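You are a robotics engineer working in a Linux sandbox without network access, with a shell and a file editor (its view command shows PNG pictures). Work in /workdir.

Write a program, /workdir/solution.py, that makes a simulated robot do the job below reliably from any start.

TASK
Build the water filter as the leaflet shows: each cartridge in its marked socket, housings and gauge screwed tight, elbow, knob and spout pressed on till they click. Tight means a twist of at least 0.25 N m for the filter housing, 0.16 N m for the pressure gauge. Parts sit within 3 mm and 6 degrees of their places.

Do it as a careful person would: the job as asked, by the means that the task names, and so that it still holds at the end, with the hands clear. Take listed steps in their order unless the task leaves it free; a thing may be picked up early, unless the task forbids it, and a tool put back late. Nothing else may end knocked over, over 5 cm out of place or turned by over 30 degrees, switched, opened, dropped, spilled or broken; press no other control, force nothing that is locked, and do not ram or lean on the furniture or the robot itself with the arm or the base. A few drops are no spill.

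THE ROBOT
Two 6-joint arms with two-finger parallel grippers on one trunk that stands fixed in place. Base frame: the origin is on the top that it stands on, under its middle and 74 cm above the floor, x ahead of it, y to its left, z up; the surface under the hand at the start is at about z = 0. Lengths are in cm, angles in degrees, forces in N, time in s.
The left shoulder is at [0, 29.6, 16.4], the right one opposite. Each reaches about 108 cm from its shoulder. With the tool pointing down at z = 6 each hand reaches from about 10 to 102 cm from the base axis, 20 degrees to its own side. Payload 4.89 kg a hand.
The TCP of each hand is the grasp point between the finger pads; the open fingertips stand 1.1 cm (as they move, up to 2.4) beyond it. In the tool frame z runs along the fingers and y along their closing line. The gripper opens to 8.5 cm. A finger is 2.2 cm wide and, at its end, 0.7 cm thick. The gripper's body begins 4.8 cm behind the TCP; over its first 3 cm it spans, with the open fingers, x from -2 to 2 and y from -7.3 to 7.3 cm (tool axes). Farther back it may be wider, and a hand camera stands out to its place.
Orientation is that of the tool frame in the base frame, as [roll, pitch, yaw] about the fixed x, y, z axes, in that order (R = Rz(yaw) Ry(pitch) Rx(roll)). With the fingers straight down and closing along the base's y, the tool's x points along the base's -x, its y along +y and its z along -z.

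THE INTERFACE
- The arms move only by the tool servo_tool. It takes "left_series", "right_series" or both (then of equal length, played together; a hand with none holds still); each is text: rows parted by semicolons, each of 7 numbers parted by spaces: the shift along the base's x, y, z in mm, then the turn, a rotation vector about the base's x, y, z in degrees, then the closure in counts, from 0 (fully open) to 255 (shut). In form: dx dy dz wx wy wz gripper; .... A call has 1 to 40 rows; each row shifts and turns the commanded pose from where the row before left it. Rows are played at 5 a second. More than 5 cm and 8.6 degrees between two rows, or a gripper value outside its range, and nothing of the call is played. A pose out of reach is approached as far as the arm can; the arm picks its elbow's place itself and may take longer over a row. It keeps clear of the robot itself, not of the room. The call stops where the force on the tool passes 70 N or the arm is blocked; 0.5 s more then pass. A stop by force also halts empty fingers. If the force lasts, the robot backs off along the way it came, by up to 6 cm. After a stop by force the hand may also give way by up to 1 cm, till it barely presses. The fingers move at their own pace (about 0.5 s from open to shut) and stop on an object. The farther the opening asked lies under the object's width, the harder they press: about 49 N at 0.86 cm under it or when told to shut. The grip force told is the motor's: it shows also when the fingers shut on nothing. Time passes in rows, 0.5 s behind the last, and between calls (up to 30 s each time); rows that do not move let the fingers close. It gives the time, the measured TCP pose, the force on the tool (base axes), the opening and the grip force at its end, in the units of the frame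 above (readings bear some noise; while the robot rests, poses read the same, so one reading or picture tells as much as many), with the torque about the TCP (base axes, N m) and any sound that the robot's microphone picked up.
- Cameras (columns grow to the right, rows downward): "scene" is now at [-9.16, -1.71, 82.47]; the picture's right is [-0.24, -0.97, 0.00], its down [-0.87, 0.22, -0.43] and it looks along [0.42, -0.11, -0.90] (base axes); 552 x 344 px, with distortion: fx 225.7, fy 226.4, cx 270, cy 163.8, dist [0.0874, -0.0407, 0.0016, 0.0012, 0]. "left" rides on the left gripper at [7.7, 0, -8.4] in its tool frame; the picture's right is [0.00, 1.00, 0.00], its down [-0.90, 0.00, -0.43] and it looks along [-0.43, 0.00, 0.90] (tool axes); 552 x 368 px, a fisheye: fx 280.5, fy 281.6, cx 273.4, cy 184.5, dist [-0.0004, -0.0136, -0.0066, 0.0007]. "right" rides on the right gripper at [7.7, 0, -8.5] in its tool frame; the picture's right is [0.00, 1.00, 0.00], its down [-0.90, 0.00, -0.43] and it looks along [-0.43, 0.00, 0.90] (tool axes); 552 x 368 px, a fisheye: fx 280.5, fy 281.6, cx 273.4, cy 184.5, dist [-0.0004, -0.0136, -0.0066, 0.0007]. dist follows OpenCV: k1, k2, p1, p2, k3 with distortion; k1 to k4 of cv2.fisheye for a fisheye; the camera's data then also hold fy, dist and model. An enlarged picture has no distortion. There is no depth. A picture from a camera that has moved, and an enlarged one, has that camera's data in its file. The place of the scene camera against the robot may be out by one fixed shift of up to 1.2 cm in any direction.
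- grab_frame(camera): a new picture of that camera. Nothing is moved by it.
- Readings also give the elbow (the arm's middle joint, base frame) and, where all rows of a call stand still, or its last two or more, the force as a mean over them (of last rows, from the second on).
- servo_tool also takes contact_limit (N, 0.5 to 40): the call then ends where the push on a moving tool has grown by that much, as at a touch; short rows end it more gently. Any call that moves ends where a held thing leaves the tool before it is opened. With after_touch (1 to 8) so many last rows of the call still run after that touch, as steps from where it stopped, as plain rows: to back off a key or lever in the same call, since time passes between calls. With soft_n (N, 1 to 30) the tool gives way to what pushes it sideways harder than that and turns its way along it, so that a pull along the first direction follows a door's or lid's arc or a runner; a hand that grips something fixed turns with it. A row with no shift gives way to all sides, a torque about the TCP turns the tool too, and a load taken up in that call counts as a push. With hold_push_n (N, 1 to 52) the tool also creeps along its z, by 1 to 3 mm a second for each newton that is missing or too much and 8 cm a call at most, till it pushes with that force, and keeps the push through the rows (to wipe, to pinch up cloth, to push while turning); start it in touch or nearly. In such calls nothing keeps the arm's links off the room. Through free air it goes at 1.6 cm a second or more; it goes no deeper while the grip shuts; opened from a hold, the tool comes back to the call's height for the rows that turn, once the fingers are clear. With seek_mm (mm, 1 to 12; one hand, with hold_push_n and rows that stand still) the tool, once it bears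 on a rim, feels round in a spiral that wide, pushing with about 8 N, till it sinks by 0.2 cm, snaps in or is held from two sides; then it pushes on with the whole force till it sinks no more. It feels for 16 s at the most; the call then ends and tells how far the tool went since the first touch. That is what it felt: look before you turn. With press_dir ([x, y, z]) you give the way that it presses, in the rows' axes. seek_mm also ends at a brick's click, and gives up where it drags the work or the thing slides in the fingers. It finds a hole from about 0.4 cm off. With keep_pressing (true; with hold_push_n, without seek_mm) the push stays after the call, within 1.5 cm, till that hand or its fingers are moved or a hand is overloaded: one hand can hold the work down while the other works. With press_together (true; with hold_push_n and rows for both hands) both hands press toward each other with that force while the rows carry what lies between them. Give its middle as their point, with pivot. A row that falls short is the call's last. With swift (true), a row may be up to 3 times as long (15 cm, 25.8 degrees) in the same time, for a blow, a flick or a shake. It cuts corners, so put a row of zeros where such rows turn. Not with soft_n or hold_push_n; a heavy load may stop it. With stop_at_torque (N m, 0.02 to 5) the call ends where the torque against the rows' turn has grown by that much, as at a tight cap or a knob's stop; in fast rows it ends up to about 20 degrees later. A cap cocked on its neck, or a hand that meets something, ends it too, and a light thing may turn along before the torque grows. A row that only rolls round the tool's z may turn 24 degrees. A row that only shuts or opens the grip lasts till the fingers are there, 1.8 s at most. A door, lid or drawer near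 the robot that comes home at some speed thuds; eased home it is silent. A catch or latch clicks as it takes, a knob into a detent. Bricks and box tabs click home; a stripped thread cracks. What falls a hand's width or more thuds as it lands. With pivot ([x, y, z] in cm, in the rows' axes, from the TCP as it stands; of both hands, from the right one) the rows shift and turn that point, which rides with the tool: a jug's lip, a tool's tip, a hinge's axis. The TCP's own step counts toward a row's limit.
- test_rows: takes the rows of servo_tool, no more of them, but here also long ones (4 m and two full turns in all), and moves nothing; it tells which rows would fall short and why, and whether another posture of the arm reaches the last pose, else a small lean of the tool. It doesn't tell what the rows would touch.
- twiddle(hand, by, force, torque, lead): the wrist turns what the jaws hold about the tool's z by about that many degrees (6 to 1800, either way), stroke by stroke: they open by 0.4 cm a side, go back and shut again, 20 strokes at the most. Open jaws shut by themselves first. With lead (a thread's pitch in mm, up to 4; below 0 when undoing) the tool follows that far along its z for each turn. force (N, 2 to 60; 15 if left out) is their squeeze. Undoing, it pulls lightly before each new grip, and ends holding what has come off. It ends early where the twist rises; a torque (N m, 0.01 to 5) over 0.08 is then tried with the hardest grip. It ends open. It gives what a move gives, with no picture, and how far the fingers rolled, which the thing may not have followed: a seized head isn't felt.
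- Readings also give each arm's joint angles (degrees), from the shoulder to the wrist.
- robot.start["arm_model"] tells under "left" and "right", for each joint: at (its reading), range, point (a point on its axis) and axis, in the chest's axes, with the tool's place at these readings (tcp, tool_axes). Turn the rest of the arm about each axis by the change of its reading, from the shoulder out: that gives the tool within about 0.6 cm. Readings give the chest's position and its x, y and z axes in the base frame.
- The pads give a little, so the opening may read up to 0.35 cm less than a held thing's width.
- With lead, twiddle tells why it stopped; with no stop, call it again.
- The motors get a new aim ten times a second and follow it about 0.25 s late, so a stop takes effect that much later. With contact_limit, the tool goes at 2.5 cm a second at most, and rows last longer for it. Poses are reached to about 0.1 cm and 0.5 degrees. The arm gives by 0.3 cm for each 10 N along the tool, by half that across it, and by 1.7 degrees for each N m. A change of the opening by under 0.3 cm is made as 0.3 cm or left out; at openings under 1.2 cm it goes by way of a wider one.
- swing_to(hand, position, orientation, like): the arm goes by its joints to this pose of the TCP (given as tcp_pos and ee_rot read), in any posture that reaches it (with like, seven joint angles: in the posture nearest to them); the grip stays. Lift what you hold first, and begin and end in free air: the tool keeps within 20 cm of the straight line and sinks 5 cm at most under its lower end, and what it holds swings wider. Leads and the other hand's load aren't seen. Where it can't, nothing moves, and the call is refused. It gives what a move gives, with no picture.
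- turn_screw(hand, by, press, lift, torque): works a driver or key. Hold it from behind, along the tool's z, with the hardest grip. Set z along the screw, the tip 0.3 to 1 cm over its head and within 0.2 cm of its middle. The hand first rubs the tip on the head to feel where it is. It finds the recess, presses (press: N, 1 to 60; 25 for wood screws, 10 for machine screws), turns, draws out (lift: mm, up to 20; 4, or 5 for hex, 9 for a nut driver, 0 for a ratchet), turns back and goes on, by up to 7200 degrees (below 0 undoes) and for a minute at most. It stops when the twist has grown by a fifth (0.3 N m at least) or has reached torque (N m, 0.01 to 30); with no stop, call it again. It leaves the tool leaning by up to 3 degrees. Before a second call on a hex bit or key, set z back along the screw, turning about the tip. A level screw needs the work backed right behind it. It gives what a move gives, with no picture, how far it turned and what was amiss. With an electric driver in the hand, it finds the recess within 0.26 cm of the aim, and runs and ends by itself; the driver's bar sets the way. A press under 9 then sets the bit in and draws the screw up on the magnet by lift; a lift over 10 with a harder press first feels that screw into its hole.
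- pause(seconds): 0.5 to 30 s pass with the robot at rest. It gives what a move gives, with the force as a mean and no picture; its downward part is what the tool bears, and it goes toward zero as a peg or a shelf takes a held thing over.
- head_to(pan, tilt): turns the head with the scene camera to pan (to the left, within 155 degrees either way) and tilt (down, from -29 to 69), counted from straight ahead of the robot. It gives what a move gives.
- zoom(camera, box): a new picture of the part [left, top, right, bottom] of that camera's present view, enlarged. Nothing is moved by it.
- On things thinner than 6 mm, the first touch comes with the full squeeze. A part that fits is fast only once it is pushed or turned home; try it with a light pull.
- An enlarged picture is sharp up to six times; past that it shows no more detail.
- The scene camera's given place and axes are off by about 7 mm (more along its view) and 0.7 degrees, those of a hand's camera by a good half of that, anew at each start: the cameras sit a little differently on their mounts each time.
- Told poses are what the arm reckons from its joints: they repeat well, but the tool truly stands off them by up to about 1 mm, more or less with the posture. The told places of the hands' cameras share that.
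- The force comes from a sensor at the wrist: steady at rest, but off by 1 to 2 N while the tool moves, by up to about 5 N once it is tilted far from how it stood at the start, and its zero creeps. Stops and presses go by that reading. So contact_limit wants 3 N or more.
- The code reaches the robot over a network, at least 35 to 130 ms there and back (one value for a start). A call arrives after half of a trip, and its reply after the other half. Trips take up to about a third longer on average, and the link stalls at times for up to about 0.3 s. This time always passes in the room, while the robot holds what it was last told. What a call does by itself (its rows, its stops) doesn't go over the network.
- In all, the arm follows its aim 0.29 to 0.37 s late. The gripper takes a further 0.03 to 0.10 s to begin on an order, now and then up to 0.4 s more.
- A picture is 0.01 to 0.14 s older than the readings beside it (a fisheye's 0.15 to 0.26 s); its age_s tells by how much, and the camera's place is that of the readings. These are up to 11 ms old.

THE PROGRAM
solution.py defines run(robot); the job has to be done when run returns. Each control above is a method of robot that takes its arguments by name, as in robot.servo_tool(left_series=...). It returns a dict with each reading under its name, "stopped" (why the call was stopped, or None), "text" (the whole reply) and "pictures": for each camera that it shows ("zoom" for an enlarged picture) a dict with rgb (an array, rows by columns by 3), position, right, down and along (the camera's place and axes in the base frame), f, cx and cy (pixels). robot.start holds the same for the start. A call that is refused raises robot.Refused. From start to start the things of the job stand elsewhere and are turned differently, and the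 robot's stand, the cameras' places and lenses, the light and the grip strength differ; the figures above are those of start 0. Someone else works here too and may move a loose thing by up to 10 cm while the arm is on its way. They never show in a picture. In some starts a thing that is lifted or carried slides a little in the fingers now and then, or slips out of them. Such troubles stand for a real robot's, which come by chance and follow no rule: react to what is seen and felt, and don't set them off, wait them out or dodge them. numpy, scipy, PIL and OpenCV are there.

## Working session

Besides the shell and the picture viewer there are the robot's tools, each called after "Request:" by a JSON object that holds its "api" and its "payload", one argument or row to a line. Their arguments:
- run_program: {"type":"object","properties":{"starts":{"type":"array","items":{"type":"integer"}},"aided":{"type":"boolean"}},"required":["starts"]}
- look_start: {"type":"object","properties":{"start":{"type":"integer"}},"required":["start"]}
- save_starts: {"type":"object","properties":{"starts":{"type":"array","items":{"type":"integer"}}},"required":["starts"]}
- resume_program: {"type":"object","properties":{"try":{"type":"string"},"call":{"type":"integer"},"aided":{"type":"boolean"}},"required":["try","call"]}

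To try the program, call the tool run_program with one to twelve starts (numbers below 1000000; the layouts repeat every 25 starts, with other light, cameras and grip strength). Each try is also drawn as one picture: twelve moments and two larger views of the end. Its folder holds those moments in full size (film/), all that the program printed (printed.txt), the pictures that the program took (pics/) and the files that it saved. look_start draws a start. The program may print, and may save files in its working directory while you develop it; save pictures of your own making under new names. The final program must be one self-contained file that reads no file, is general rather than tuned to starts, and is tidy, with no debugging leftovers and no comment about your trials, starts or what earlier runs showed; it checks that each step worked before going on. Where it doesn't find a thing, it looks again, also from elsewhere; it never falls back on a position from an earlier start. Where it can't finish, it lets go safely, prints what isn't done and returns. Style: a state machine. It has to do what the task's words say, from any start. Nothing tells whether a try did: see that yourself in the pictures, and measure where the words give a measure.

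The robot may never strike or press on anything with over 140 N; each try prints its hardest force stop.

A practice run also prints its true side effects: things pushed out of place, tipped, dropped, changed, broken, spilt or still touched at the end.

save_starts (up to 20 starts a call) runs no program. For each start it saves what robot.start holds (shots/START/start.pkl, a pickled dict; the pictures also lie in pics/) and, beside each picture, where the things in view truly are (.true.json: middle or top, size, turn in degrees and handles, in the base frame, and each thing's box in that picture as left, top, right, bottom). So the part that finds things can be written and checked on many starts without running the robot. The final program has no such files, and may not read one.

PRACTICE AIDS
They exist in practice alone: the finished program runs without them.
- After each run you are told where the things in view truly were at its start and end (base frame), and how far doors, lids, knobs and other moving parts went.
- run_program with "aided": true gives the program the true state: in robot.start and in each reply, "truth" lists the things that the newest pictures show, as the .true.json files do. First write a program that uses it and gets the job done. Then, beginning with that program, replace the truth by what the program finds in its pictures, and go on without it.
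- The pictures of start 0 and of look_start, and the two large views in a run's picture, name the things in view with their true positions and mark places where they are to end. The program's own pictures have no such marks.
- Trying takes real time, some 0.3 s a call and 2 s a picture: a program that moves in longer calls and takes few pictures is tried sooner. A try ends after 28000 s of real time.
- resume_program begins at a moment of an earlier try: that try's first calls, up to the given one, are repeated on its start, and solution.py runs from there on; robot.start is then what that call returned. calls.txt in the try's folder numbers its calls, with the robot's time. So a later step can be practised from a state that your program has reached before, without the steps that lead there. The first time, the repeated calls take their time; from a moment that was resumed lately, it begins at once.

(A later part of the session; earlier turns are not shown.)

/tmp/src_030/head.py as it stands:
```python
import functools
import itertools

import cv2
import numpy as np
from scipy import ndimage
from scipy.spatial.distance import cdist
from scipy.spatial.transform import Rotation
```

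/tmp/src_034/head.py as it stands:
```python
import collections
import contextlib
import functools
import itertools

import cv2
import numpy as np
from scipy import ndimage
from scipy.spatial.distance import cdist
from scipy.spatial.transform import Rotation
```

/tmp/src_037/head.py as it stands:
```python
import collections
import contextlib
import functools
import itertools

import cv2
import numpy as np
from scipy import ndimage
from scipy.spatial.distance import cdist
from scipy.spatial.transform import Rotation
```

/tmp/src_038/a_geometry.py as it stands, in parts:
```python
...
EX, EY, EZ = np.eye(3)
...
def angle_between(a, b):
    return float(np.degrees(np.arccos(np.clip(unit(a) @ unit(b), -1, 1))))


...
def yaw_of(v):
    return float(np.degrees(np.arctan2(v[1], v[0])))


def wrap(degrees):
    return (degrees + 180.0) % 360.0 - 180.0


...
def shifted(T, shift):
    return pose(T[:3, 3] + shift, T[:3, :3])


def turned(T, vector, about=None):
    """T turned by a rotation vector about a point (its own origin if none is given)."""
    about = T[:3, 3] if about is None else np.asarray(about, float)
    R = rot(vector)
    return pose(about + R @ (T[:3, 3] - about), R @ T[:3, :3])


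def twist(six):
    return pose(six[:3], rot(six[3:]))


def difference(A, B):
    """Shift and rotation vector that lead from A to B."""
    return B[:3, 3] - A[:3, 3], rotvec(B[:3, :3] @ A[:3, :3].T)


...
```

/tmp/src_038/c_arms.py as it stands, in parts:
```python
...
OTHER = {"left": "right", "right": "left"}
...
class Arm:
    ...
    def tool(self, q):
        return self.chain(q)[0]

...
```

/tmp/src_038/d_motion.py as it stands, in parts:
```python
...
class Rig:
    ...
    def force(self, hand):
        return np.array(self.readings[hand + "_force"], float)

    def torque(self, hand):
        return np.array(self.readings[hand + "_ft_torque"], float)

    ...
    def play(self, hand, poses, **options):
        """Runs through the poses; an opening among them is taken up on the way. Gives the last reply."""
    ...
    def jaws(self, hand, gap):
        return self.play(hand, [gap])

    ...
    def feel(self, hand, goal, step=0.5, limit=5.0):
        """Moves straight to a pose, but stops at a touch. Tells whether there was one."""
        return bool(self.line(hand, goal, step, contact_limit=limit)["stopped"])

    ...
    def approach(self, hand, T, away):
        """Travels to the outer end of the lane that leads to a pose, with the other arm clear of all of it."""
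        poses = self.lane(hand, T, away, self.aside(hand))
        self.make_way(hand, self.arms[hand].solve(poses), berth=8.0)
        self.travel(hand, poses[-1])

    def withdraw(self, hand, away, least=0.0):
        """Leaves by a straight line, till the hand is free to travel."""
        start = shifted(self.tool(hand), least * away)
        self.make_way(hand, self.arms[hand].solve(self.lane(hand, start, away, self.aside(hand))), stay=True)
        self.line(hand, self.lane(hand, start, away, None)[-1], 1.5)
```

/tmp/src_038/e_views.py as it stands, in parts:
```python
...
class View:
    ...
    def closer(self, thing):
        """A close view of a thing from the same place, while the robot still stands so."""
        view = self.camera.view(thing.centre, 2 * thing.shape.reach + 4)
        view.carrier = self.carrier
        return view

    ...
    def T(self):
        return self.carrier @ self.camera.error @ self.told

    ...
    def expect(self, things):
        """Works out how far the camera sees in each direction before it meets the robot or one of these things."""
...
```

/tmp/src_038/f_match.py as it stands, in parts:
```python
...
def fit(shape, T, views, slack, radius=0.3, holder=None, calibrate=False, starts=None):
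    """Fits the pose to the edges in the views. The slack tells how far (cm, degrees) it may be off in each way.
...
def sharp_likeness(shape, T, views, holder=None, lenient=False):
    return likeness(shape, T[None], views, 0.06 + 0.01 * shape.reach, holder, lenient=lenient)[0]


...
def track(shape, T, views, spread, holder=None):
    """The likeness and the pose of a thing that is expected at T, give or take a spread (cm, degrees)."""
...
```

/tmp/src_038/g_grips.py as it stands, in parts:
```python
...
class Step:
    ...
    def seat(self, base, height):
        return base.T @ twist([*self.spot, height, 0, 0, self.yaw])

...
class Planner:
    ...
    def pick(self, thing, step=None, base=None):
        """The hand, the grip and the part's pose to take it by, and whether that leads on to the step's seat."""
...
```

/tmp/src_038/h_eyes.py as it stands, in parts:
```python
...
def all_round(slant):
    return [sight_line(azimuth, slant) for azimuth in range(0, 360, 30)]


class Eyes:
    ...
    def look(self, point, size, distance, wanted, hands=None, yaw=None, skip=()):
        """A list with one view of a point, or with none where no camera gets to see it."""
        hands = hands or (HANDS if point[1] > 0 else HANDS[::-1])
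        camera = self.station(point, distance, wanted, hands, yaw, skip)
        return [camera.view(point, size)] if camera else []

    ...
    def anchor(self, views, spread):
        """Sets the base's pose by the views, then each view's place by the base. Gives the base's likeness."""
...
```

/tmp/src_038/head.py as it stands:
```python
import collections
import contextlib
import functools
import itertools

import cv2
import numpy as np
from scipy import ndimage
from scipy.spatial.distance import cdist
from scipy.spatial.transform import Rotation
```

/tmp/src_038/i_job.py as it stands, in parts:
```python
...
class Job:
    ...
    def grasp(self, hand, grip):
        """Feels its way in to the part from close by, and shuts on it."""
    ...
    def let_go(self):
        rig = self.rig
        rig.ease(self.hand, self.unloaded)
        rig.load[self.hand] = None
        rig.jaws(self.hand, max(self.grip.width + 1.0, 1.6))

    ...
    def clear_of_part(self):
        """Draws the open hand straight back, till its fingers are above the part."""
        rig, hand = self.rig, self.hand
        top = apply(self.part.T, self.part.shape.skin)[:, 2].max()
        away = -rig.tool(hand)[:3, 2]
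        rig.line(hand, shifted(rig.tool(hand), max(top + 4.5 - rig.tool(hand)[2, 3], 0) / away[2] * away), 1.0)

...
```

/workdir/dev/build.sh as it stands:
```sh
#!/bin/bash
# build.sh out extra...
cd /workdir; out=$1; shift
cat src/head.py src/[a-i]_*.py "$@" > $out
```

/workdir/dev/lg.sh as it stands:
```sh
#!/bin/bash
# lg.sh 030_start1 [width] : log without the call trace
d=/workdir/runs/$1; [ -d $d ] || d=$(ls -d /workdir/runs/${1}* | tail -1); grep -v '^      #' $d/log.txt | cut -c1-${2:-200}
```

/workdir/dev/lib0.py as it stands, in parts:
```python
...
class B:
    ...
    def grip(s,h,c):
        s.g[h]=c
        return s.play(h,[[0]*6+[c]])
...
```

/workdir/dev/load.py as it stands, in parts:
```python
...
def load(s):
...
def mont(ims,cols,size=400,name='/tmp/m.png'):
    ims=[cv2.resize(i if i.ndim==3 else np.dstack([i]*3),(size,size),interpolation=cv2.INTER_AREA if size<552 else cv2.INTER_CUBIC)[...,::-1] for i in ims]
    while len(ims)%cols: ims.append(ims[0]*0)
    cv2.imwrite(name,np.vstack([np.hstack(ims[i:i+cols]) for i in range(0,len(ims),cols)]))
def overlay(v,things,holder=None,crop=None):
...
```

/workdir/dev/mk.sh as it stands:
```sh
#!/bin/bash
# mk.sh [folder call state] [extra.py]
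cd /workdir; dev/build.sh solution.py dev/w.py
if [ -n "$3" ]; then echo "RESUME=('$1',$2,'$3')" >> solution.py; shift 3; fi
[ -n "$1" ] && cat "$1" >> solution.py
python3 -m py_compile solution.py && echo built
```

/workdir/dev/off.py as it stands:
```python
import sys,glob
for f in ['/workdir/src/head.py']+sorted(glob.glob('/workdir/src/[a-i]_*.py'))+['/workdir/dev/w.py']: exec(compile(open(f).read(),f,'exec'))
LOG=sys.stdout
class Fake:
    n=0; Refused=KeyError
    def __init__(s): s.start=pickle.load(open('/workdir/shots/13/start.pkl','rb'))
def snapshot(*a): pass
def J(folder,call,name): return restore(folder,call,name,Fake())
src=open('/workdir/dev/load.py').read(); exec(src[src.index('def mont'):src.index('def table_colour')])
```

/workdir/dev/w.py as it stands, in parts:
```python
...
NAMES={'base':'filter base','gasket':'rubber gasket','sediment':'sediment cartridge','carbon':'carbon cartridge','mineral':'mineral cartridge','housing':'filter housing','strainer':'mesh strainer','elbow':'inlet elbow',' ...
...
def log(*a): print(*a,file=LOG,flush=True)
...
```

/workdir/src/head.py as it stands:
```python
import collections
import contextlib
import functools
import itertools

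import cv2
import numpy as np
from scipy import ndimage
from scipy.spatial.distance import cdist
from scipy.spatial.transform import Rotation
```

```bash
cd /workdir; dev/lg.sh 038_start110 170 | awk '/^NEXT_STEP.*elbow/{p=1} /^NEXT_STEP.*gauge/{p=0} p' ; dev/lg.sh 038_start118 170 | awk '/^NEXT_STEP.*spout/{p=1} p'
```

```text
NEXT_STEP #700 t1531 cpu165 elbow
LOCATE #700 t1531 cpu165 elbow
    follow #702 elbow 0.67 views 1 at [ 19.84 -44.31   0.87] moved [0.04 0.05 0.06] [ 4.8 -5.   1.1] err [ 0.04 -0.01 -0.03]
PICK #702 t1539 cpu166 elbow
    pick #702 left span lean 45 on True
    follow #707 elbow 0.55 views 1 at [ 19.77 -44.38   0.89] moved [-0.07 -0.07  0.02] [0.  0.  0.1] err [-0.03 -0.08 -0.01]
    follow #707 elbow 0.65 views 2 at [ 19.81 -44.37   0.89] moved [0.05 0.02 0.  ] [ 0.1 -0.1  0.2] err [ 0.01 -0.07 -0.01]
PASS_OVER #713 t1573 cpu169 elbow
    meeting #713 lean 22 at [48.68 17.22 17.  ]
    weigh_up #719 0.70 views 2 in-hand change [-0.05 -0.01 -0.03] [ 0.4 -0.7  1. ] foot [48.65 17.23 17.01] err [-0.05  0.03  0.03]
    weigh_up #722 0.72 views 2 in-hand change [-0.01  0.01 -0.14] [-0.1  2.1  0.3] foot [48.7  17.32 17.09] err [-0.02  0.1   0.06]
CARRY #729 t1611 cpu171 elbow
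AIM #731 t1621 cpu172 elbow
    anchor #733 0.64 moved [-0.07 -0.06 -0.  ] [-0.  0. -0.] nudges ['[ 0.05 -0.08 -0.02]', '[-0.07  0.04 -0.  ]'] err [ 0.08 -0.16 -0.06]
    weigh_up #735 0.75 views 2 in-hand change [ 0.08 -0.04 -0.05] [-0.4 -0.6 -4.6] foot [26.66  3.91 12.7 ] err [ 0.04 -0.05  0.01]
    anchor #740 0.62 moved [ 0.   -0.05 -0.  ] [-0.  -0.   0.1] nudges ['[ 0.03 -0.1  -0.01]', '[0.   0.02 0.03]'] err [ 0.08 -0.21 -0.06]
    weigh_up #742 0.66 views 2 in-hand change [0.03 0.01 0.05] [ 0.2  0.3 -0.6] foot [26.45  3.9   6.54] err [ 0.04 -0.04  0.03]
INSERT #743 t1631 cpu174 elbow
    push #745 9 N foot 4.59 (entered 5.50 home 4.50) click False
    push #746 22 N foot 4.58 (entered 5.50 home 4.50) click False
    push #747 35 N foot 4.38 (entered 5.50 home 4.50) click False
PRESS #752 t1647 cpu174 elbow
    push #756 50 N foot 4.47 (entered 5.50 home 4.50) click True
    lift_off #760 high -0.08
TICK_OFF #760 t1662 cpu174 elbow
NEXT_STEP #1274 t2493 cpu310 spout
LOCATE #1274 t2493 cpu310 spout
    follow #1277 spout 0.74 views 1 at [ 30.04 -42.87   0.78] moved [-0.01 -0.27 -0.22] [-2.3  2.4 -3.2] err [0.14 0.13 0.08]
PICK #1277 t2508 cpu311 spout
    pick #1277 right side lean 0 on True
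    follow #1281 spout 0.72 views 1 at [ 30.12 -43.1    0.79] moved [ 0.07 -0.13 -0.01] [0.3 0.2 1.1] err [ 0.22 -0.1   0.09]
    follow #1281 spout 0.75 views 2 at [ 30.08 -43.04   0.82] moved [-0.04  0.09  0.07] [ 0.3 -0.3  0.4] err [ 0.18 -0.04  0.12]
PASS_OVER #1287 t2531 cpu314 spout
    meeting #1287 lean 12 at [41.   20.29 14.29]
    weigh_up #1292 0.80 views 2 in-hand change [ 0.19 -0.03  0.25] [-0.4  1.1 -0.8] foot [41.04 20.58 14.24] err [-0.14  0.13 -0.22]
    weigh_up #1295 0.78 views 2 in-hand change [-0.    0.01  0.03] [ 0.7  0.1 -0. ] foot [41.06 20.59 14.22] err [-0.12  0.12 -0.21]
CARRY #1302 t2559 cpu316 spout
AIM #1305 t2578 cpu332 spout
    anchor #1306 0.53 moved [-0.14 -0.29  0.  ] [-0.  -0.   0.3] nudges ['[-0.   -0.   -0.03]'] err [-0.06 -0.25 -0.08]
    weigh_up #1307 0.58 views 1 in-hand change [ 0.23  0.04 -0.09] [-0.6  0.4  1.9] foot [ 24.04 -22.09  12.36] err [-0.21  0.01  0.07]
    anchor #1310 0.61 moved [0.02 0.02 0.  ] [-0. -0.  0.] nudges ['[-0.01 -0.03 -0.04]'] err [-0.05 -0.23 -0.08]
    weigh_up #1311 0.69 views 1 in-hand change [-0.07 -0.05  0.02] [ 0.8 -1.6 -1.4] foot [ 23.86 -22.64   6.15] err [-0.11  0.13  0.13]
INSERT #1314 t2603 cpu334 spout
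    push #1316 9 N foot 5.23 (entered 5.20 home 3.90) click False
    push #1317 9 N foot 5.20 (entered 5.20 home 3.90) click False
    push #1318 22 N foot 3.96 (entered 5.20 home 3.90) click True
INSPECT #1323 t2617 cpu334 spout
    lift_off #1327 high -0.23
TICK_OFF #1327 t2624 cpu334 spout
NEXT_STEP #1328 t2625 cpu334 
FINISH #1328 t2625 cpu334 
```

```bash
cd /workdir; export OMP_NUM_THREADS=1 OPENBLAS_NUM_THREADS=1; cat > /tmp/a.py <<'E'
exec(open('/workdir/dev/off.py').read())
import re
for d in sorted(glob.glob('/workdir/runs/03[78]_start*')):
    f=d.split('/')[-1]; L=open(d+'/log.txt').read()
    for kind in ('elbow','spout'):
        m=re.findall(r'^INSERT #(\d+) .* '+kind,L,re.M)
        if not m: continue
        j=J(f,int(m[-1]),'insert'); v=j.recent[-1]
        tr={t['name']:t for t in v.truth or []}
        p=tr.get(NAMES[kind]); b=tr.get('filter base')
        last=''
        if kind=='elbow':
            m2=re.findall(r'^INSERT #(\d+) .* gauge',L,re.M)
            if m2:
                for v2 in J(f,int(m2[-1]),'insert').recent:
                    t2={t['name']:t for t in v2.truth or []}
                    if NAMES[kind] in t2 and 'filter base' in t2: last=(t2[NAMES[kind]]['yaw'],t2['filter base']['yaw'])
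        print(f,kind,'model part %.1f base %.1f'%(yaw_of(j.part.T[:3,0]),yaw_of(j.eyes.base.T[:3,0])),'truth',p and (p['yaw'],p['tilt']),b and b['yaw'],'later',last,'lean %.0f'%angle_between(j.rig.tool(j.hand)[:3,2],-EZ),len(j.recent))
E
python3 /tmp/a.py
```

```text
037_start104 elbow model part 90.5 base -89.8 truth (-89.0, 3) -90.0 later (-90.0, -90.0) lean 23 12
037_start104 spout model part -89.2 base -89.3 truth (-89.0, 1) -90.0 later  lean 22 4
037_start105 elbow model part -97.0 base 83.2 truth (83.0, 2) 83.0 later (83.0, 83.0) lean 22 8
037_start105 spout model part 82.8 base 83.0 truth (81.0, 1) 83.0 later  lean 13 8
037_start107 elbow model part -83.0 base 96.7 truth (98.0, 1) 97.0 later (96.0, 97.0) lean 22 8
037_start107 spout model part 96.9 base 96.6 truth (98.0, 0) 97.0 later  lean 12 8
037_start108 elbow model part 92.6 base -87.8 truth (-88.0, 1) -88.0 later (-88.0, -88.0) lean 23 8
037_start108 spout model part -87.5 base -87.5 truth (-88.0, 1) -88.0 later  lean 22 4
037_start112 elbow model part 0.9 base -179.0 truth (-178.0, 0) -179.0 later (-179.0, -179.0) lean 21 8
037_start112 spout model part -178.1 base -178.2 truth (-178.0, 2) -178.0 later  lean 25 8
037_start113 elbow model part 89.5 base -90.5 truth (-92.0, 1) -90.0 later (-91.0, -90.0) lean 21 8
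037_start113 spout model part -90.4 base -90.4 truth (-90.0, 0) -90.0 later  lean 22 8
037_start114 elbow model part 90.3 base -89.9 truth (-90.0, 0) -90.0 later (-91.0, -90.0) lean 24 8
037_start114 spout model part -89.4 base -89.3 truth (-91.0, 6) -90.0 later  lean 18 4
037_start124 elbow model part 92.1 base -87.8 truth (-88.0, 1) -88.0 later (-88.0, -88.0) lean 23 6
037_start124 spout model part -87.6 base -87.8 truth (-89.0, 2) -88.0 later  lean 20 8
038_start110 elbow model part 90.4 base -89.6 truth (-94.0, 2) -89.0 later (-96.0, -89.0) lean 23 8
038_start110 spout model part -88.6 base -89.0 truth (-90.0, 2) -89.0 later  lean 22 8
038_start111 elbow model part 89.9 base -90.1 truth (-90.0, 2) -90.0 later (-91.0, -90.0) lean 22 8
038_start111 spout model part -90.4 base -90.5 truth (-89.0, 2) -90.0 later  lean 24 4
038_start116 elbow model part 88.5 base -91.2 truth (-92.0, 1) -91.0 later (-91.0, -91.0) lean 24 4
038_start116 spout model part -90.9 base -90.9 truth (-89.0, 4) -91.0 later  lean 27 8
038_start118 elbow model part 89.4 base -90.5 truth (-91.0, 1) -91.0 later (-91.0, -91.0) lean 18 12
038_start118 spout model part -90.5 base -90.8 truth (-86.0, 1) -91.0 later  lean 14 4
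038_start119 elbow model part 87.0 base -93.0 truth (-93.0, 1) -93.0 later (-93.0, -93.0) lean 22 8
038_start119 spout model part -92.5 base -92.5 truth (-93.0, 1) -93.0 later  lean 23 8
038_start120 elbow model part -175.0 base 4.9 truth (5.0, 1) 6.0 later (5.0, 6.0) lean 23 4
038_start120 spout model part 6.5 base 6.3 truth (6.0, 1) 6.0 later  lean 23 12
038_start121 elbow model part 100.8 base -79.1 truth (-78.0, 2) -79.0 later (-79.0, -79.0) lean 22 8
038_start121 spout model part -78.9 base -78.7 truth (-77.0, 2) -79.0 later  lean 10 8
```

```bash
cd /workdir; export OMP_NUM_THREADS=1 OPENBLAS_NUM_THREADS=1; cat > /tmp/a.py <<'E'
exec(open('/workdir/dev/off.py').read())
j=J('038_start110',743,'insert'); k=J('038_start118',1314,'insert')
ims=[overlay(v,[j.part]) for v in j.recent[-2:]]+[overlay(v,[k.part]) for v in k.recent[-2:]]
mont(ims,2)
E
python3 /tmp/a.py; cat src/e_views.py | sed -n 1,186p
```

```text
# ----------------------------------------------------------------------------
# Seeing: the hands' cameras and their enlarged pictures
# ----------------------------------------------------------------------------
def sight_line(azimuth, slant):
    """A direction that leans by so many degrees from straight down."""
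    return heading(azimuth) * np.sin(np.radians(slant)) - EZ * np.cos(np.radians(slant))


SIGHTS = np.array([-EZ] + [sight_line(azimuth, slant) for slant in (12, 24, 36, 48, 62) for azimuth in range(0, 360, 30)])


def camera_pose(picture):
    return frame(picture["position"], picture["along"], picture["down"])


class Camera:
    """A camera. Its error is the correction of its told place, in the frame of what carries it."""

    def __init__(self, rig, name):
        self.rig, self.name = rig, name
        self.lens = rig.robot.start["pictures"][name]
        self.place = inv(self.carrier()) @ camera_pose(self.lens)
        self.error = np.eye(4)
        self.table = np.zeros(4)  # how the table looks to it

    def carrier(self):
        return np.eye(4)

    def view(self, point, size):
        """An enlarged picture of a square of this size round a point."""
        x, y, z = local = apply(inv(self.carrier() @ self.error @ self.place), point)
        lens, off_axis = self.lens, np.arctan2(np.hypot(x, y), z)
        height, width = lens["rgb"].shape[:2]
        middle = np.array([lens["cx"], lens["cy"]]) + lens["f"] * off_axis * unit([x, y])
        half = min(max(lens["f"] * np.arctan(size / 2 / norm(local)), 40), height / 2 - 1)
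        middle = np.clip(middle, half, [width - half, height - half])
        box = [int(v) for v in (*(middle - half), *(middle - half + int(2 * half)))]
        return View(self.rig.note(self.rig.robot.zoom(camera=self.name, box=box))["pictures"]["zoom"], self)

    def learn_table(self, views):
        """Takes the look of the table from the views, of which it fills the most."""
        spots = np.mgrid[-4:60:2, -50:51:2, :1].reshape(3, -1).T
        looks = []
        for view in views:
            view.expect(self.rig.things)
            row, column, seen = view.shows(apply(inv(view.T), spots))
            looks.append(view.colours[row >> 1, column >> 1][seen])
        if sum(map(len, looks)) > 20:
            self.table = np.median(np.vstack(looks).astype(np.float32), 0)


class HeadCamera(Camera):
    def face(self, point):
        x, y, z = point - self.place[:3, 3]
        self.rig.note(self.rig.robot.head_to(pan=yaw_of([x, y]), tilt=min(yaw_of([np.hypot(x, y), -z]), 68.0)))
        self.place = camera_pose(self.rig.note(self.rig.robot.grab_frame(camera=self.name))["pictures"][self.name])


class HandCamera(Camera):
    def __init__(self, rig, hand):
        super().__init__(rig, hand)
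        raised = twist([0, 0, 0, -11, 0, 0]) @ inv(self.place)  # the fingers fill the picture's lower part
        self.aims = np.array([[frame((0, 0, 0), sight, heading(yaw)) @ raised for yaw in range(0, 360, 30)] for sight in SIGHTS])

    def carrier(self):
        return self.rig.tool(self.name)

    def vantage(self, point, distance, wanted, yaw=None, skip=(), others=None):
        """The cost and the joints of the best posture that shows a point from about a wanted side, or None.

        It keeps clear of the other arm at all the joints given as others."""
        rig, hand = self.rig, self.name
        others = [rig.aside(hand)] if others is None else others
        eyes = point - distance * SIGHTS
        Q = rig.arms[hand].solve(moved(self.aims, eyes[:, None]))
        cost = np.degrees(np.arccos(np.clip(SIGHTS @ unit(np.atleast_2d(wanted)).T, -1, 1))).min(1)
        line = point - np.linspace(3, distance, 30)[:, None] * SIGHTS[:, None]
        cost += 60 * (rig.room_for(line, 0.0, skip, floor=-9) < 0.8)
        a, b, r = rig.arms[OTHER[hand]].links(others[0])
        for ends, radii in (((a[:13], b[:13]), r[:13]), (POLE[:2], POLE[2])):
            cost += 60 * (segment_gaps(eyes[:, None], line[:, :1], *ends) - radii < 1).any(1)
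        cost = cost[:, None] + np.abs(Q - rig.joints(hand)).sum(-1) / 40
        if yaw is not None:
            cost += np.abs(wrap(np.arange(0, 360, 30) - yaw)) / 4
        order = np.argsort(cost, axis=None)[:np.isfinite(cost).sum()]
        for first in range(0, len(order), 24):
            batch = np.unravel_index(order[first:first + 24], cost.shape)
            a, b, r = rig.arms[hand].links(Q[batch])
            ends = eyes[batch[0], None] + 6 * SIGHTS[batch[0], None], line[batch[0], :1]
            good = (segment_gaps(*ends, a[:, :8], b[:, :8]) - r[:8] > 1.5).all(1)
            for other in others:
                good &= rig.room(hand, Q[batch], floor=rig.floor, other=other) > TRAVEL_ROOM + 0.5
            if good.any():
                return cost[batch][good.argmax()], Q[batch][good.argmax()]
        return None


class View:
    """A picture without distortion, and how the robot stood when it was taken."""

    def __init__(self, picture, camera):
        rig = camera.rig
        self.camera, self.rgb = camera, picture["rgb"]
        self.f, self.middle = picture["f"], np.array([picture["cx"], picture["cy"]])
        self.tools = {hand: rig.tool(hand) for hand in HANDS}
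        self.gaps = {hand: rig.gap(hand) for hand in HANDS}
        self.links = {hand: rig.arms[hand].links(rig.joints(hand)) for hand in HANDS}
        self.carrier = camera.carrier()
        self.told = inv(self.carrier) @ camera_pose(picture)

    def closer(self, thing):
        """A close view of a thing from the same place, while the robot still stands so."""
        view = self.camera.view(thing.centre, 2 * thing.shape.reach + 4)
        view.carrier = self.carrier
        return view

    @property
    def T(self):
        return self.carrier @ self.camera.error @ self.told

    @functools.lru_cache(maxsize=5)
    def logs(self):
        """The smoothed logarithm of the picture."""
        return cv2.GaussianBlur(np.log(self.rgb.astype(np.float32) + 20), (0, 0), 1.0)

    def colours(self):
        """The look of every other pixel, as in MATERIALS but not yet set against the table."""
        red, green, blue = cv2.GaussianBlur(self.logs(), (0, 0), 1.2).transpose(2, 0, 1)
        busy = cv2.blur((self.edge_distance.min(0) == 0).astype(np.float32), (11, 11))
        looks = np.dstack([(red + green + blue) / 3, red - green, blue - green, busy])
        return cv2.resize(looks, None, fx=0.5, fy=0.5).astype(np.float16)

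    def edge_distance(self):
        """For eight directions, how many pixels away the nearest edge of that direction is."""
        dx, dy = (cv2.Sobel(self.logs(), -1, *order) / 8 for order in ((1, 0), (0, 1)))
        strength = np.hypot(dx, dy)
        level = 4000 * np.clip(2.2 * np.median(strength.max(2)), 0.012, 0.02)
        edges = cv2.Canny(*[(4000 * d).astype(np.int16) for d in (dx, dy)], level, 1.6 * level, L2gradient=True) > 0
        dx, dy = (np.take_along_axis(d, strength.argmax(2)[..., None], 2)[..., 0] for d in (dx, dy))
        direction = np.arctan2(dx, -dy) * 8 / np.pi
        free = [~(edges & (np.abs((direction - k + 4) % 8 - 4) < 1.1)) for k in range(8)]
        return np.array([cv2.distanceTransform(f.astype(np.uint8), cv2.DIST_L2, 3).clip(0, 255) for f in free], np.uint8)

    def pixels(self, local):
        """Where points in the camera's frame show."""
        return local[..., :2] / np.maximum(local[..., 2:], 0.5) * self.f + self.middle

    def rays(self, pixels):
        return unit(np.column_stack([(pixels - self.middle) / self.f, np.ones(len(pixels))])) @ self.T[:3, :3].T

    def expect(self, things):
        """Works out how far the camera sees in each direction before it meets the robot or one of these things."""
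        eye, self.range = self.T[:3, 3], np.full((self.rgb.shape[0] // 4, self.rgb.shape[1] // 4), 999.0)
        rays = self.rays(np.mgrid[:self.range.shape[1], :self.range.shape[0]].T.reshape(-1, 2) * 4 + 1.5)
        depth = self.range.reshape(-1)
        solids = [(thing.shape, thing.T) for thing in (STAND, *things)]
        capsules = list(zip(*POLE))
        for hand in HANDS:
            solids.append((hand_shape(round(self.gaps[hand], 1)), self.tools[hand]))
            capsules += list(zip(*self.links[hand]))[:7 if hand == self.camera.name else 11]
        for a, b, radius in capsules:
            for centre in np.linspace(a, b, int(2 * norm(b - a) / radius) + 2) - eye:
                ahead = rays @ centre
                covered = (ahead > 0) & (centre @ centre - ahead ** 2 < (1.2 * radius + 0.4) ** 2)
                depth[covered] = np.minimum(depth[covered], norm(centre) - radius)
        for shape, T in solids:
            centre = apply(T, shape.centre) - eye
            near = np.flatnonzero(centre @ centre - np.maximum(rays @ centre, 0) ** 2 < shape.reach ** 2)
            if len(near):
                depth[near] = np.minimum(depth[near], shape.cast(apply(inv(T), eye), rays[near] @ T[:3, :3])[0])
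        self.range = np.pad(ndimage.minimum_filter(self.range, 3)[1:-1, 1:-1], 1)

    def shows(self, local):
        """The pixels (row, column) of points in the camera's frame, and whether they are in plain view."""
        u = self.pixels(local) + 0.5
        row, column = (u[..., k].clip(0, 4 * self.range.shape[1 - k] - 1).astype(int) for k in (1, 0))
        far = np.sqrt((local * local).sum(-1))
        return row, column, (far < self.range[row >> 2, column >> 2] + 0.9) & (local[..., 2] > 2)

    def share(self, thing):
        """How much of a thing is in plain view."""
        return self.shows(apply(inv(self.T) @ thing.T, thing.shape.skin))[2].mean()
```

View /tmp/m.png

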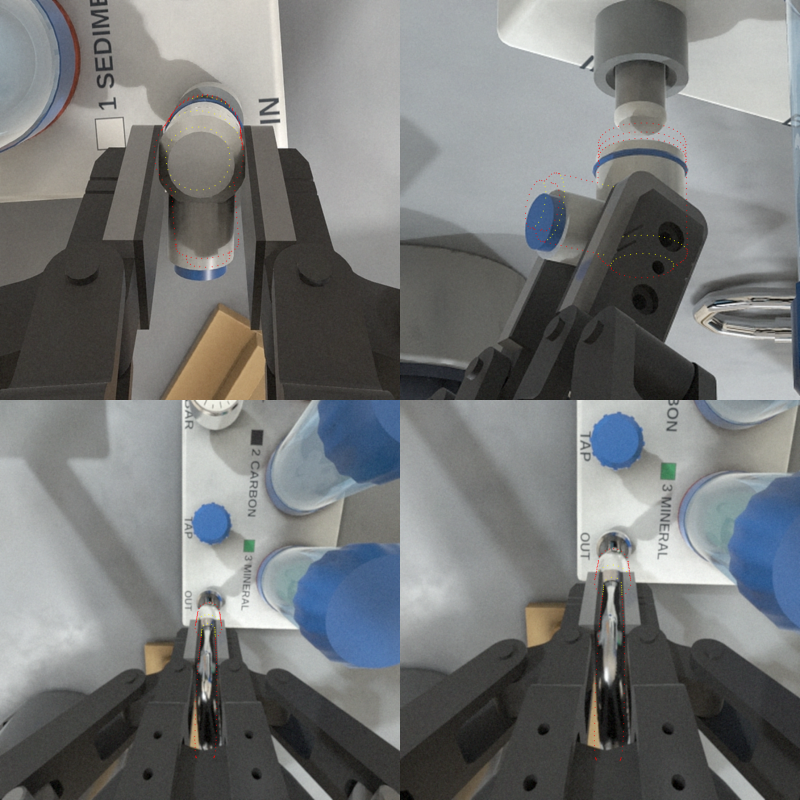

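```bash
cd /workdir; export OMP_NUM_THREADS=1 OPENBLAS_NUM_THREADS=1; cat > /tmp/a.py <<'E'
exec(open('/workdir/dev/off.py').read())
import re
rows=[]
for d in sorted(glob.glob('/workdir/runs/03[78]_start*')):
    f=d.split('/')[-1]; L=open(d+'/log.txt').read()
    for kind in ('elbow','spout'):
        m=re.findall(r'^AIM #(\d+) .* '+kind+r'(?:(?!^AIM).|\n)*?^INSERT #(\d+) [^\n]* '+kind,L,re.M)
        if not m: continue
        a,b=map(int,m[0])
        j0=J(f,a,'aim'); j=J(f,b,'insert'); hand=j.hand
        prior=j0.rig.load[hand][1]; part=j.part
        n=2 if j.watcher else 1
        views=j.recent[-n:]
        tr={t['name']:t for t in views[0].truth}; 
        if NAMES[kind] not in tr: continue
        ty=tr[NAMES[kind]]['yaw']+(180 if kind=='elbow' else 0)
        tool=views[0].tools[hand]
        e=lambda T: wrap(yaw_of((tool@T)[:3,0])-ty)
        j.eyes.expect(views,[part])
        out=[e(prior),e(j.rig.load[hand][1])]
        for sz in (4,2,1,0.5):
            s,T=track(part.shape,prior,views,[0.5,0.15,0.5,2,10,sz],hand); out.append(e(T))
        print(f,kind,n,np.round(out,1),'tilt',tr[NAMES[kind]]['tilt'],flush=True); rows.append(out)
print(np.sqrt(np.mean(np.square(rows),0)),np.abs(rows).max(0))
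E
python3 /tmp/a.py
```

```text
037_start104 elbow 2 [-9.5 -0.  -7.7 -8.1 -8.6 -9.1] tilt 3
037_start104 spout 1 [ 0.1 -0.2 -0.5 -0.4 -0.3 -0.1] tilt 1
037_start105 elbow 2 [ 0.1 -0.  -0.1 -0.1 -0.1 -0. ] tilt 2
037_start105 spout 2 [-0.2  3.3  2.1  0.6  0.1 -0.1] tilt 1
037_start107 elbow 2 [-1.  -0.5 -0.5 -0.5 -0.5 -0.9] tilt 1
037_start107 spout 2 [ 0.8 -0.6 -0.2  0.2  0.6  0.6] tilt 0
037_start108 elbow 2 [0.8 0.5 0.5 0.4 0.3 0.3] tilt 1
037_start108 spout 1 [0.2 0.5 0.3 0.6 0.2 0.2] tilt 1
037_start112 elbow 2 [-0.1 -0.6 -1.  -0.8 -0.7 -0.6] tilt 0
037_start112 spout 2 [-0.7 -0.1 -0.8 -0.7 -0.7 -0.7] tilt 2
037_start113 elbow 2 [0.2 1.  0.7 0.6 0.4 0.3] tilt 1
037_start113 spout 2 [ 0.5 -0.9  1.4 -0.3  0.2  0.8] tilt 0
037_start114 elbow 2 [0.3 1.2 1.  0.5 0.6 0.3] tilt 0
037_start114 spout 1 [1.7 1.6 1.4 1.5 1.7 1.6] tilt 6
037_start124 elbow 1 [-0.2  0.1  0.1  0.  -0.  -0.1] tilt 1
037_start124 spout 2 [-0.4  0.9 -2.3 -0.8 -0.7 -0. ] tilt 2
038_start110 elbow 2 [ 0.2  4.9 -0.1  0.2 -0.   0.2] tilt 2
038_start110 spout 2 [0.7 1.4 2.3 2.4 0.4 0.8] tilt 2
038_start111 elbow 2 [-0.2  1.   1.   0.8  0.6  0.3] tilt 2
038_start111 spout 1 [ 0.7 -1.5 -0.8  1.   0.3  0.4] tilt 2
038_start116 elbow 1 [1.4 0.2 0.7 1.5 0.7 1.3] tilt 1
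038_start116 spout 2 [ 0.9 -1.9  3.   2.5  1.9  1.7] tilt 4
038_start118 elbow 2 [ 8.6  1.  10.4 10.   8.6  8.5] tilt 1
038_start118 spout 1 [-3.1 -3.5 -0.2 -1.9 -3.8 -3. ] tilt 1
038_start119 elbow 2 [-0.8 -0.5 -0.5 -0.6 -0.7 -0.8] tilt 1
038_start119 spout 2 [0.1 2.  0.3 0.3 0.3 0.3] tilt 1
038_start120 elbow 1 [ 1.6 -0.5  0.8  0.5  0.8  1.1] tilt 1
038_start120 spout 2 [-1.3  0.4 -0.  -0.7 -1.5 -1.4] tilt 1
038_start121 elbow 2 [0.4 0.1 0.9 0.8 0.7 0.5] tilt 2
038_start121 spout 1 [-0.6  0.9 -1.1 -0.8 -0.5 -0.6] tilt 10
[2.52 1.54 2.6  2.54 2.43 2.45] [ 9.51  4.94 10.36 10.01  8.64  9.08]
```

```bash
cd /workdir; export OMP_NUM_THREADS=1 OPENBLAS_NUM_THREADS=1; cat > /tmp/x.py <<'E'
def before(job):
    def go():
        rig,eyes,part,step=job.rig,job.eyes,job.part,job.step
        part.T=step.seat(eyes.base,step.home)
        def see():
            rig.withdraw(job.hand,EZ)
            for wanted in (-EZ,all_round(24)):
                views=eyes.look(part.centre,24,20,wanted,(job.hand,OTHER[job.hand]),skip=[eyes.base,part])
                eyes.anchor(views,0.5); v=[views[0].closer(part)]; eyes.expect(v,[part])
                s,T=track(part.shape,part.T,v,[0.08,0.08,0.08,0.5,0.5,8])
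                print('%.2f'%s,difference(part.T,T),[(t['name'],t['yaw'],t['tilt'],t['centre']) for t in v[0].truth if t['name'] in('filter base',NAMES[part.kind])],yaw_of(eyes.base.T[:3,0]))
            return T
        part.T=see()
        job.hand,job.grip,_,_=job.planner.pick(part,step,eyes.base); hand=job.hand; print(hand,job.grip.way,job.grip.cost)
        away=-(part.T@job.grip.T)[:3,2]
        rig.jaws(hand,job.grip.opening); rig.approach(hand,part.T@job.grip.T,away); rig.feel(hand,shifted(part.T@job.grip.T,5*away))
        job.grasp(hand,job.grip)
        for k in range(7):
            rig.play(hand,[turned(rig.aims[hand],1.0*EZ,part.T[:3,3])]); print(rig.readings[hand+'_ee_rot'],rig.force(hand),rig.torque(hand))
        job.let_go(); job.clear_of_part(); part.T=step.seat(eyes.base,step.home); see()
    job.check_shoulders=go
E
dev/mk.sh 038_start110 760 tick_off /tmp/x.py; ls runs | grep 038_start110
```

```text
built
038_start110
```

Request:
{"api": "resume_program", "payload": {
  "try": "038_start110",
  "call": 760,
  "aided": true
}}

```text
start 110: the program ran to its end; ended at 1707 s after 31 calls; force stops 0; side effects: none; picture: runs/039_start110/film.png
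truly, at the start (base frame, cm): filter base middle [31.0, -6.7, 2.7], turned -89.0 degrees; rubber gasket middle [34.9, 31.2, 1.8], turned -123.0 degrees; sediment cartridge middle [17.4, -3.6, 5.0], turned 103.0 degrees; rubber gasket middle [30.2, 24.1, 1.8], turned -123.0 degrees; carbon cartridge middle [51.6, 24.2, 5.0], turned -174.0 degrees; rubber gasket middle [25.6, 16.9, 1.8], turned -123.0 degrees; mineral cartridge middle [44.8, 5.9, 5.0], turned -105.0 degrees; mesh strainer middle [45.3, -10.9, 1.3], turned -85.0 degrees; filter housing middle [44.2, -40.4, 2.9], turned 3.0 degrees; filter housing middle [38.8, -29.1, 2.9], turned -76.0 degrees; filter housing middle [17.8, -20.6, 2.9], turned 152.0 degrees; inlet elbow middle [19.8, -44.3, 0.9], turned -97.0 degrees; pressure gauge middle [23.5, -59.3, 1.5], turned 64.0 degrees; tap knob middle [32.0, -49.3, 1.4], turned 27.0 degrees; swan-neck spout middle [7.2, -15.0, 0.7], turned -145.0 degrees; water filter leaflet middle [64.4, -14.5, 13.3], turned -89.0 degrees
truly, at the end (base frame, cm): filter base middle [30.9, -6.7, 2.7], turned -89.0 degrees; rubber gasket middle [33.8, -15.1, 3.2], turned 49.0 degrees; sediment cartridge middle [33.6, 1.8, 8.0], turned -105.0 degrees; rubber gasket middle [33.7, -6.7, 3.2], turned 73.0 degrees; carbon cartridge middle [33.8, -6.7, 8.0], turned -129.0 degrees; rubber gasket middle [33.6, 1.7, 3.2], turned -101.0 degrees; mineral cartridge middle [33.9, -15.1, 8.0], turned -86.0 degrees; mesh strainer middle [26.4, 4.0, 4.3], turned -94.0 degrees; filter housing middle [33.9, -15.1, 8.8], turned -6.0 degrees; filter housing middle [33.7, -6.7, 8.8], turned -7.0 degrees; filter housing middle [33.6, 1.7, 8.8], turned -99.0 degrees; inlet elbow middle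 [26.5, 4.8, 5.9], turned -96.0 degrees; pressure gauge middle [23.5, -59.3, 1.5], turned 64.0 degrees; tap knob middle [32.0, -49.3, 1.4], turned 27.0 degrees; swan-neck spout middle [7.2, -15.0, 0.7], turned -145.0 degrees; gasket rest middle [30.4, 24.1, 0.8], turned -123.0 degrees
0.71 (array([ 0.02, -0.03,  0.01]), array([ 0.06,  0.05, -6.22])) [('filter base', -89.0, 0, [30.9, -6.7, 2.7]), ('inlet elbow', -96.0, 0, [26.5, 4.8, 5.9])] -89.32272767240687
0.77 (array([-0.03,  0.04, -0.  ]), array([-0.02,  0.22, -6.79])) [('filter base', -89.0, 0, [30.9, -6.7, 2.7]), ('inlet elbow', -96.0, 0, [26.5, 4.8, 5.9])] -89.39948800055613
right top 19.36
[179.8, -22.1, -96.0] [-2.2  3.1 -0.5] [ 0.01  0.   -0.4 ]
[179.8, -22.0, -95.2] [-2.3  2.9 -0.8] [-0.02  0.04 -0.38]
[179.8, -21.9, -94.0] [-0.8  0.4 -0.4] [-0.04  0.07 -0.37]
[179.8, -21.9, -93.0] [-0.7  0.3 -0.4] [-0.04  0.04 -0.34]
[179.9, -22.0, -92.0] [-1.2 -0.1 -0.4] [-0.01  0.01 -0.31]
[179.9, -22.0, -91.0] [-1.1  0.3 -0.6] [-0.06  0.01 -0.29]
[180.0, -22.1, -89.9] [-0.3  0.3 -0.7] [-0.09  0.01 -0.3 ]
0.74 (array([ 0.  , -0.02,  0.02]), array([ 0.01, -0.  , -4.68])) [('filter base', -89.0, 0, [30.9, -6.7, 2.7]), ('inlet elbow', -96.0, 0, [26.5, 4.8, 5.9])] -89.34950201451942
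0.77 (array([-0.04, -0.  ,  0.07]), array([-0.05,  0.11, -6.63])) [('filter base', -89.0, 0, [30.9, -6.7, 2.7]), ('inlet elbow', -96.0, 0, [26.5, 4.8, 5.9])] -89.28462495262525
end #791 t1707 cpu5 left 4 mem 227
```

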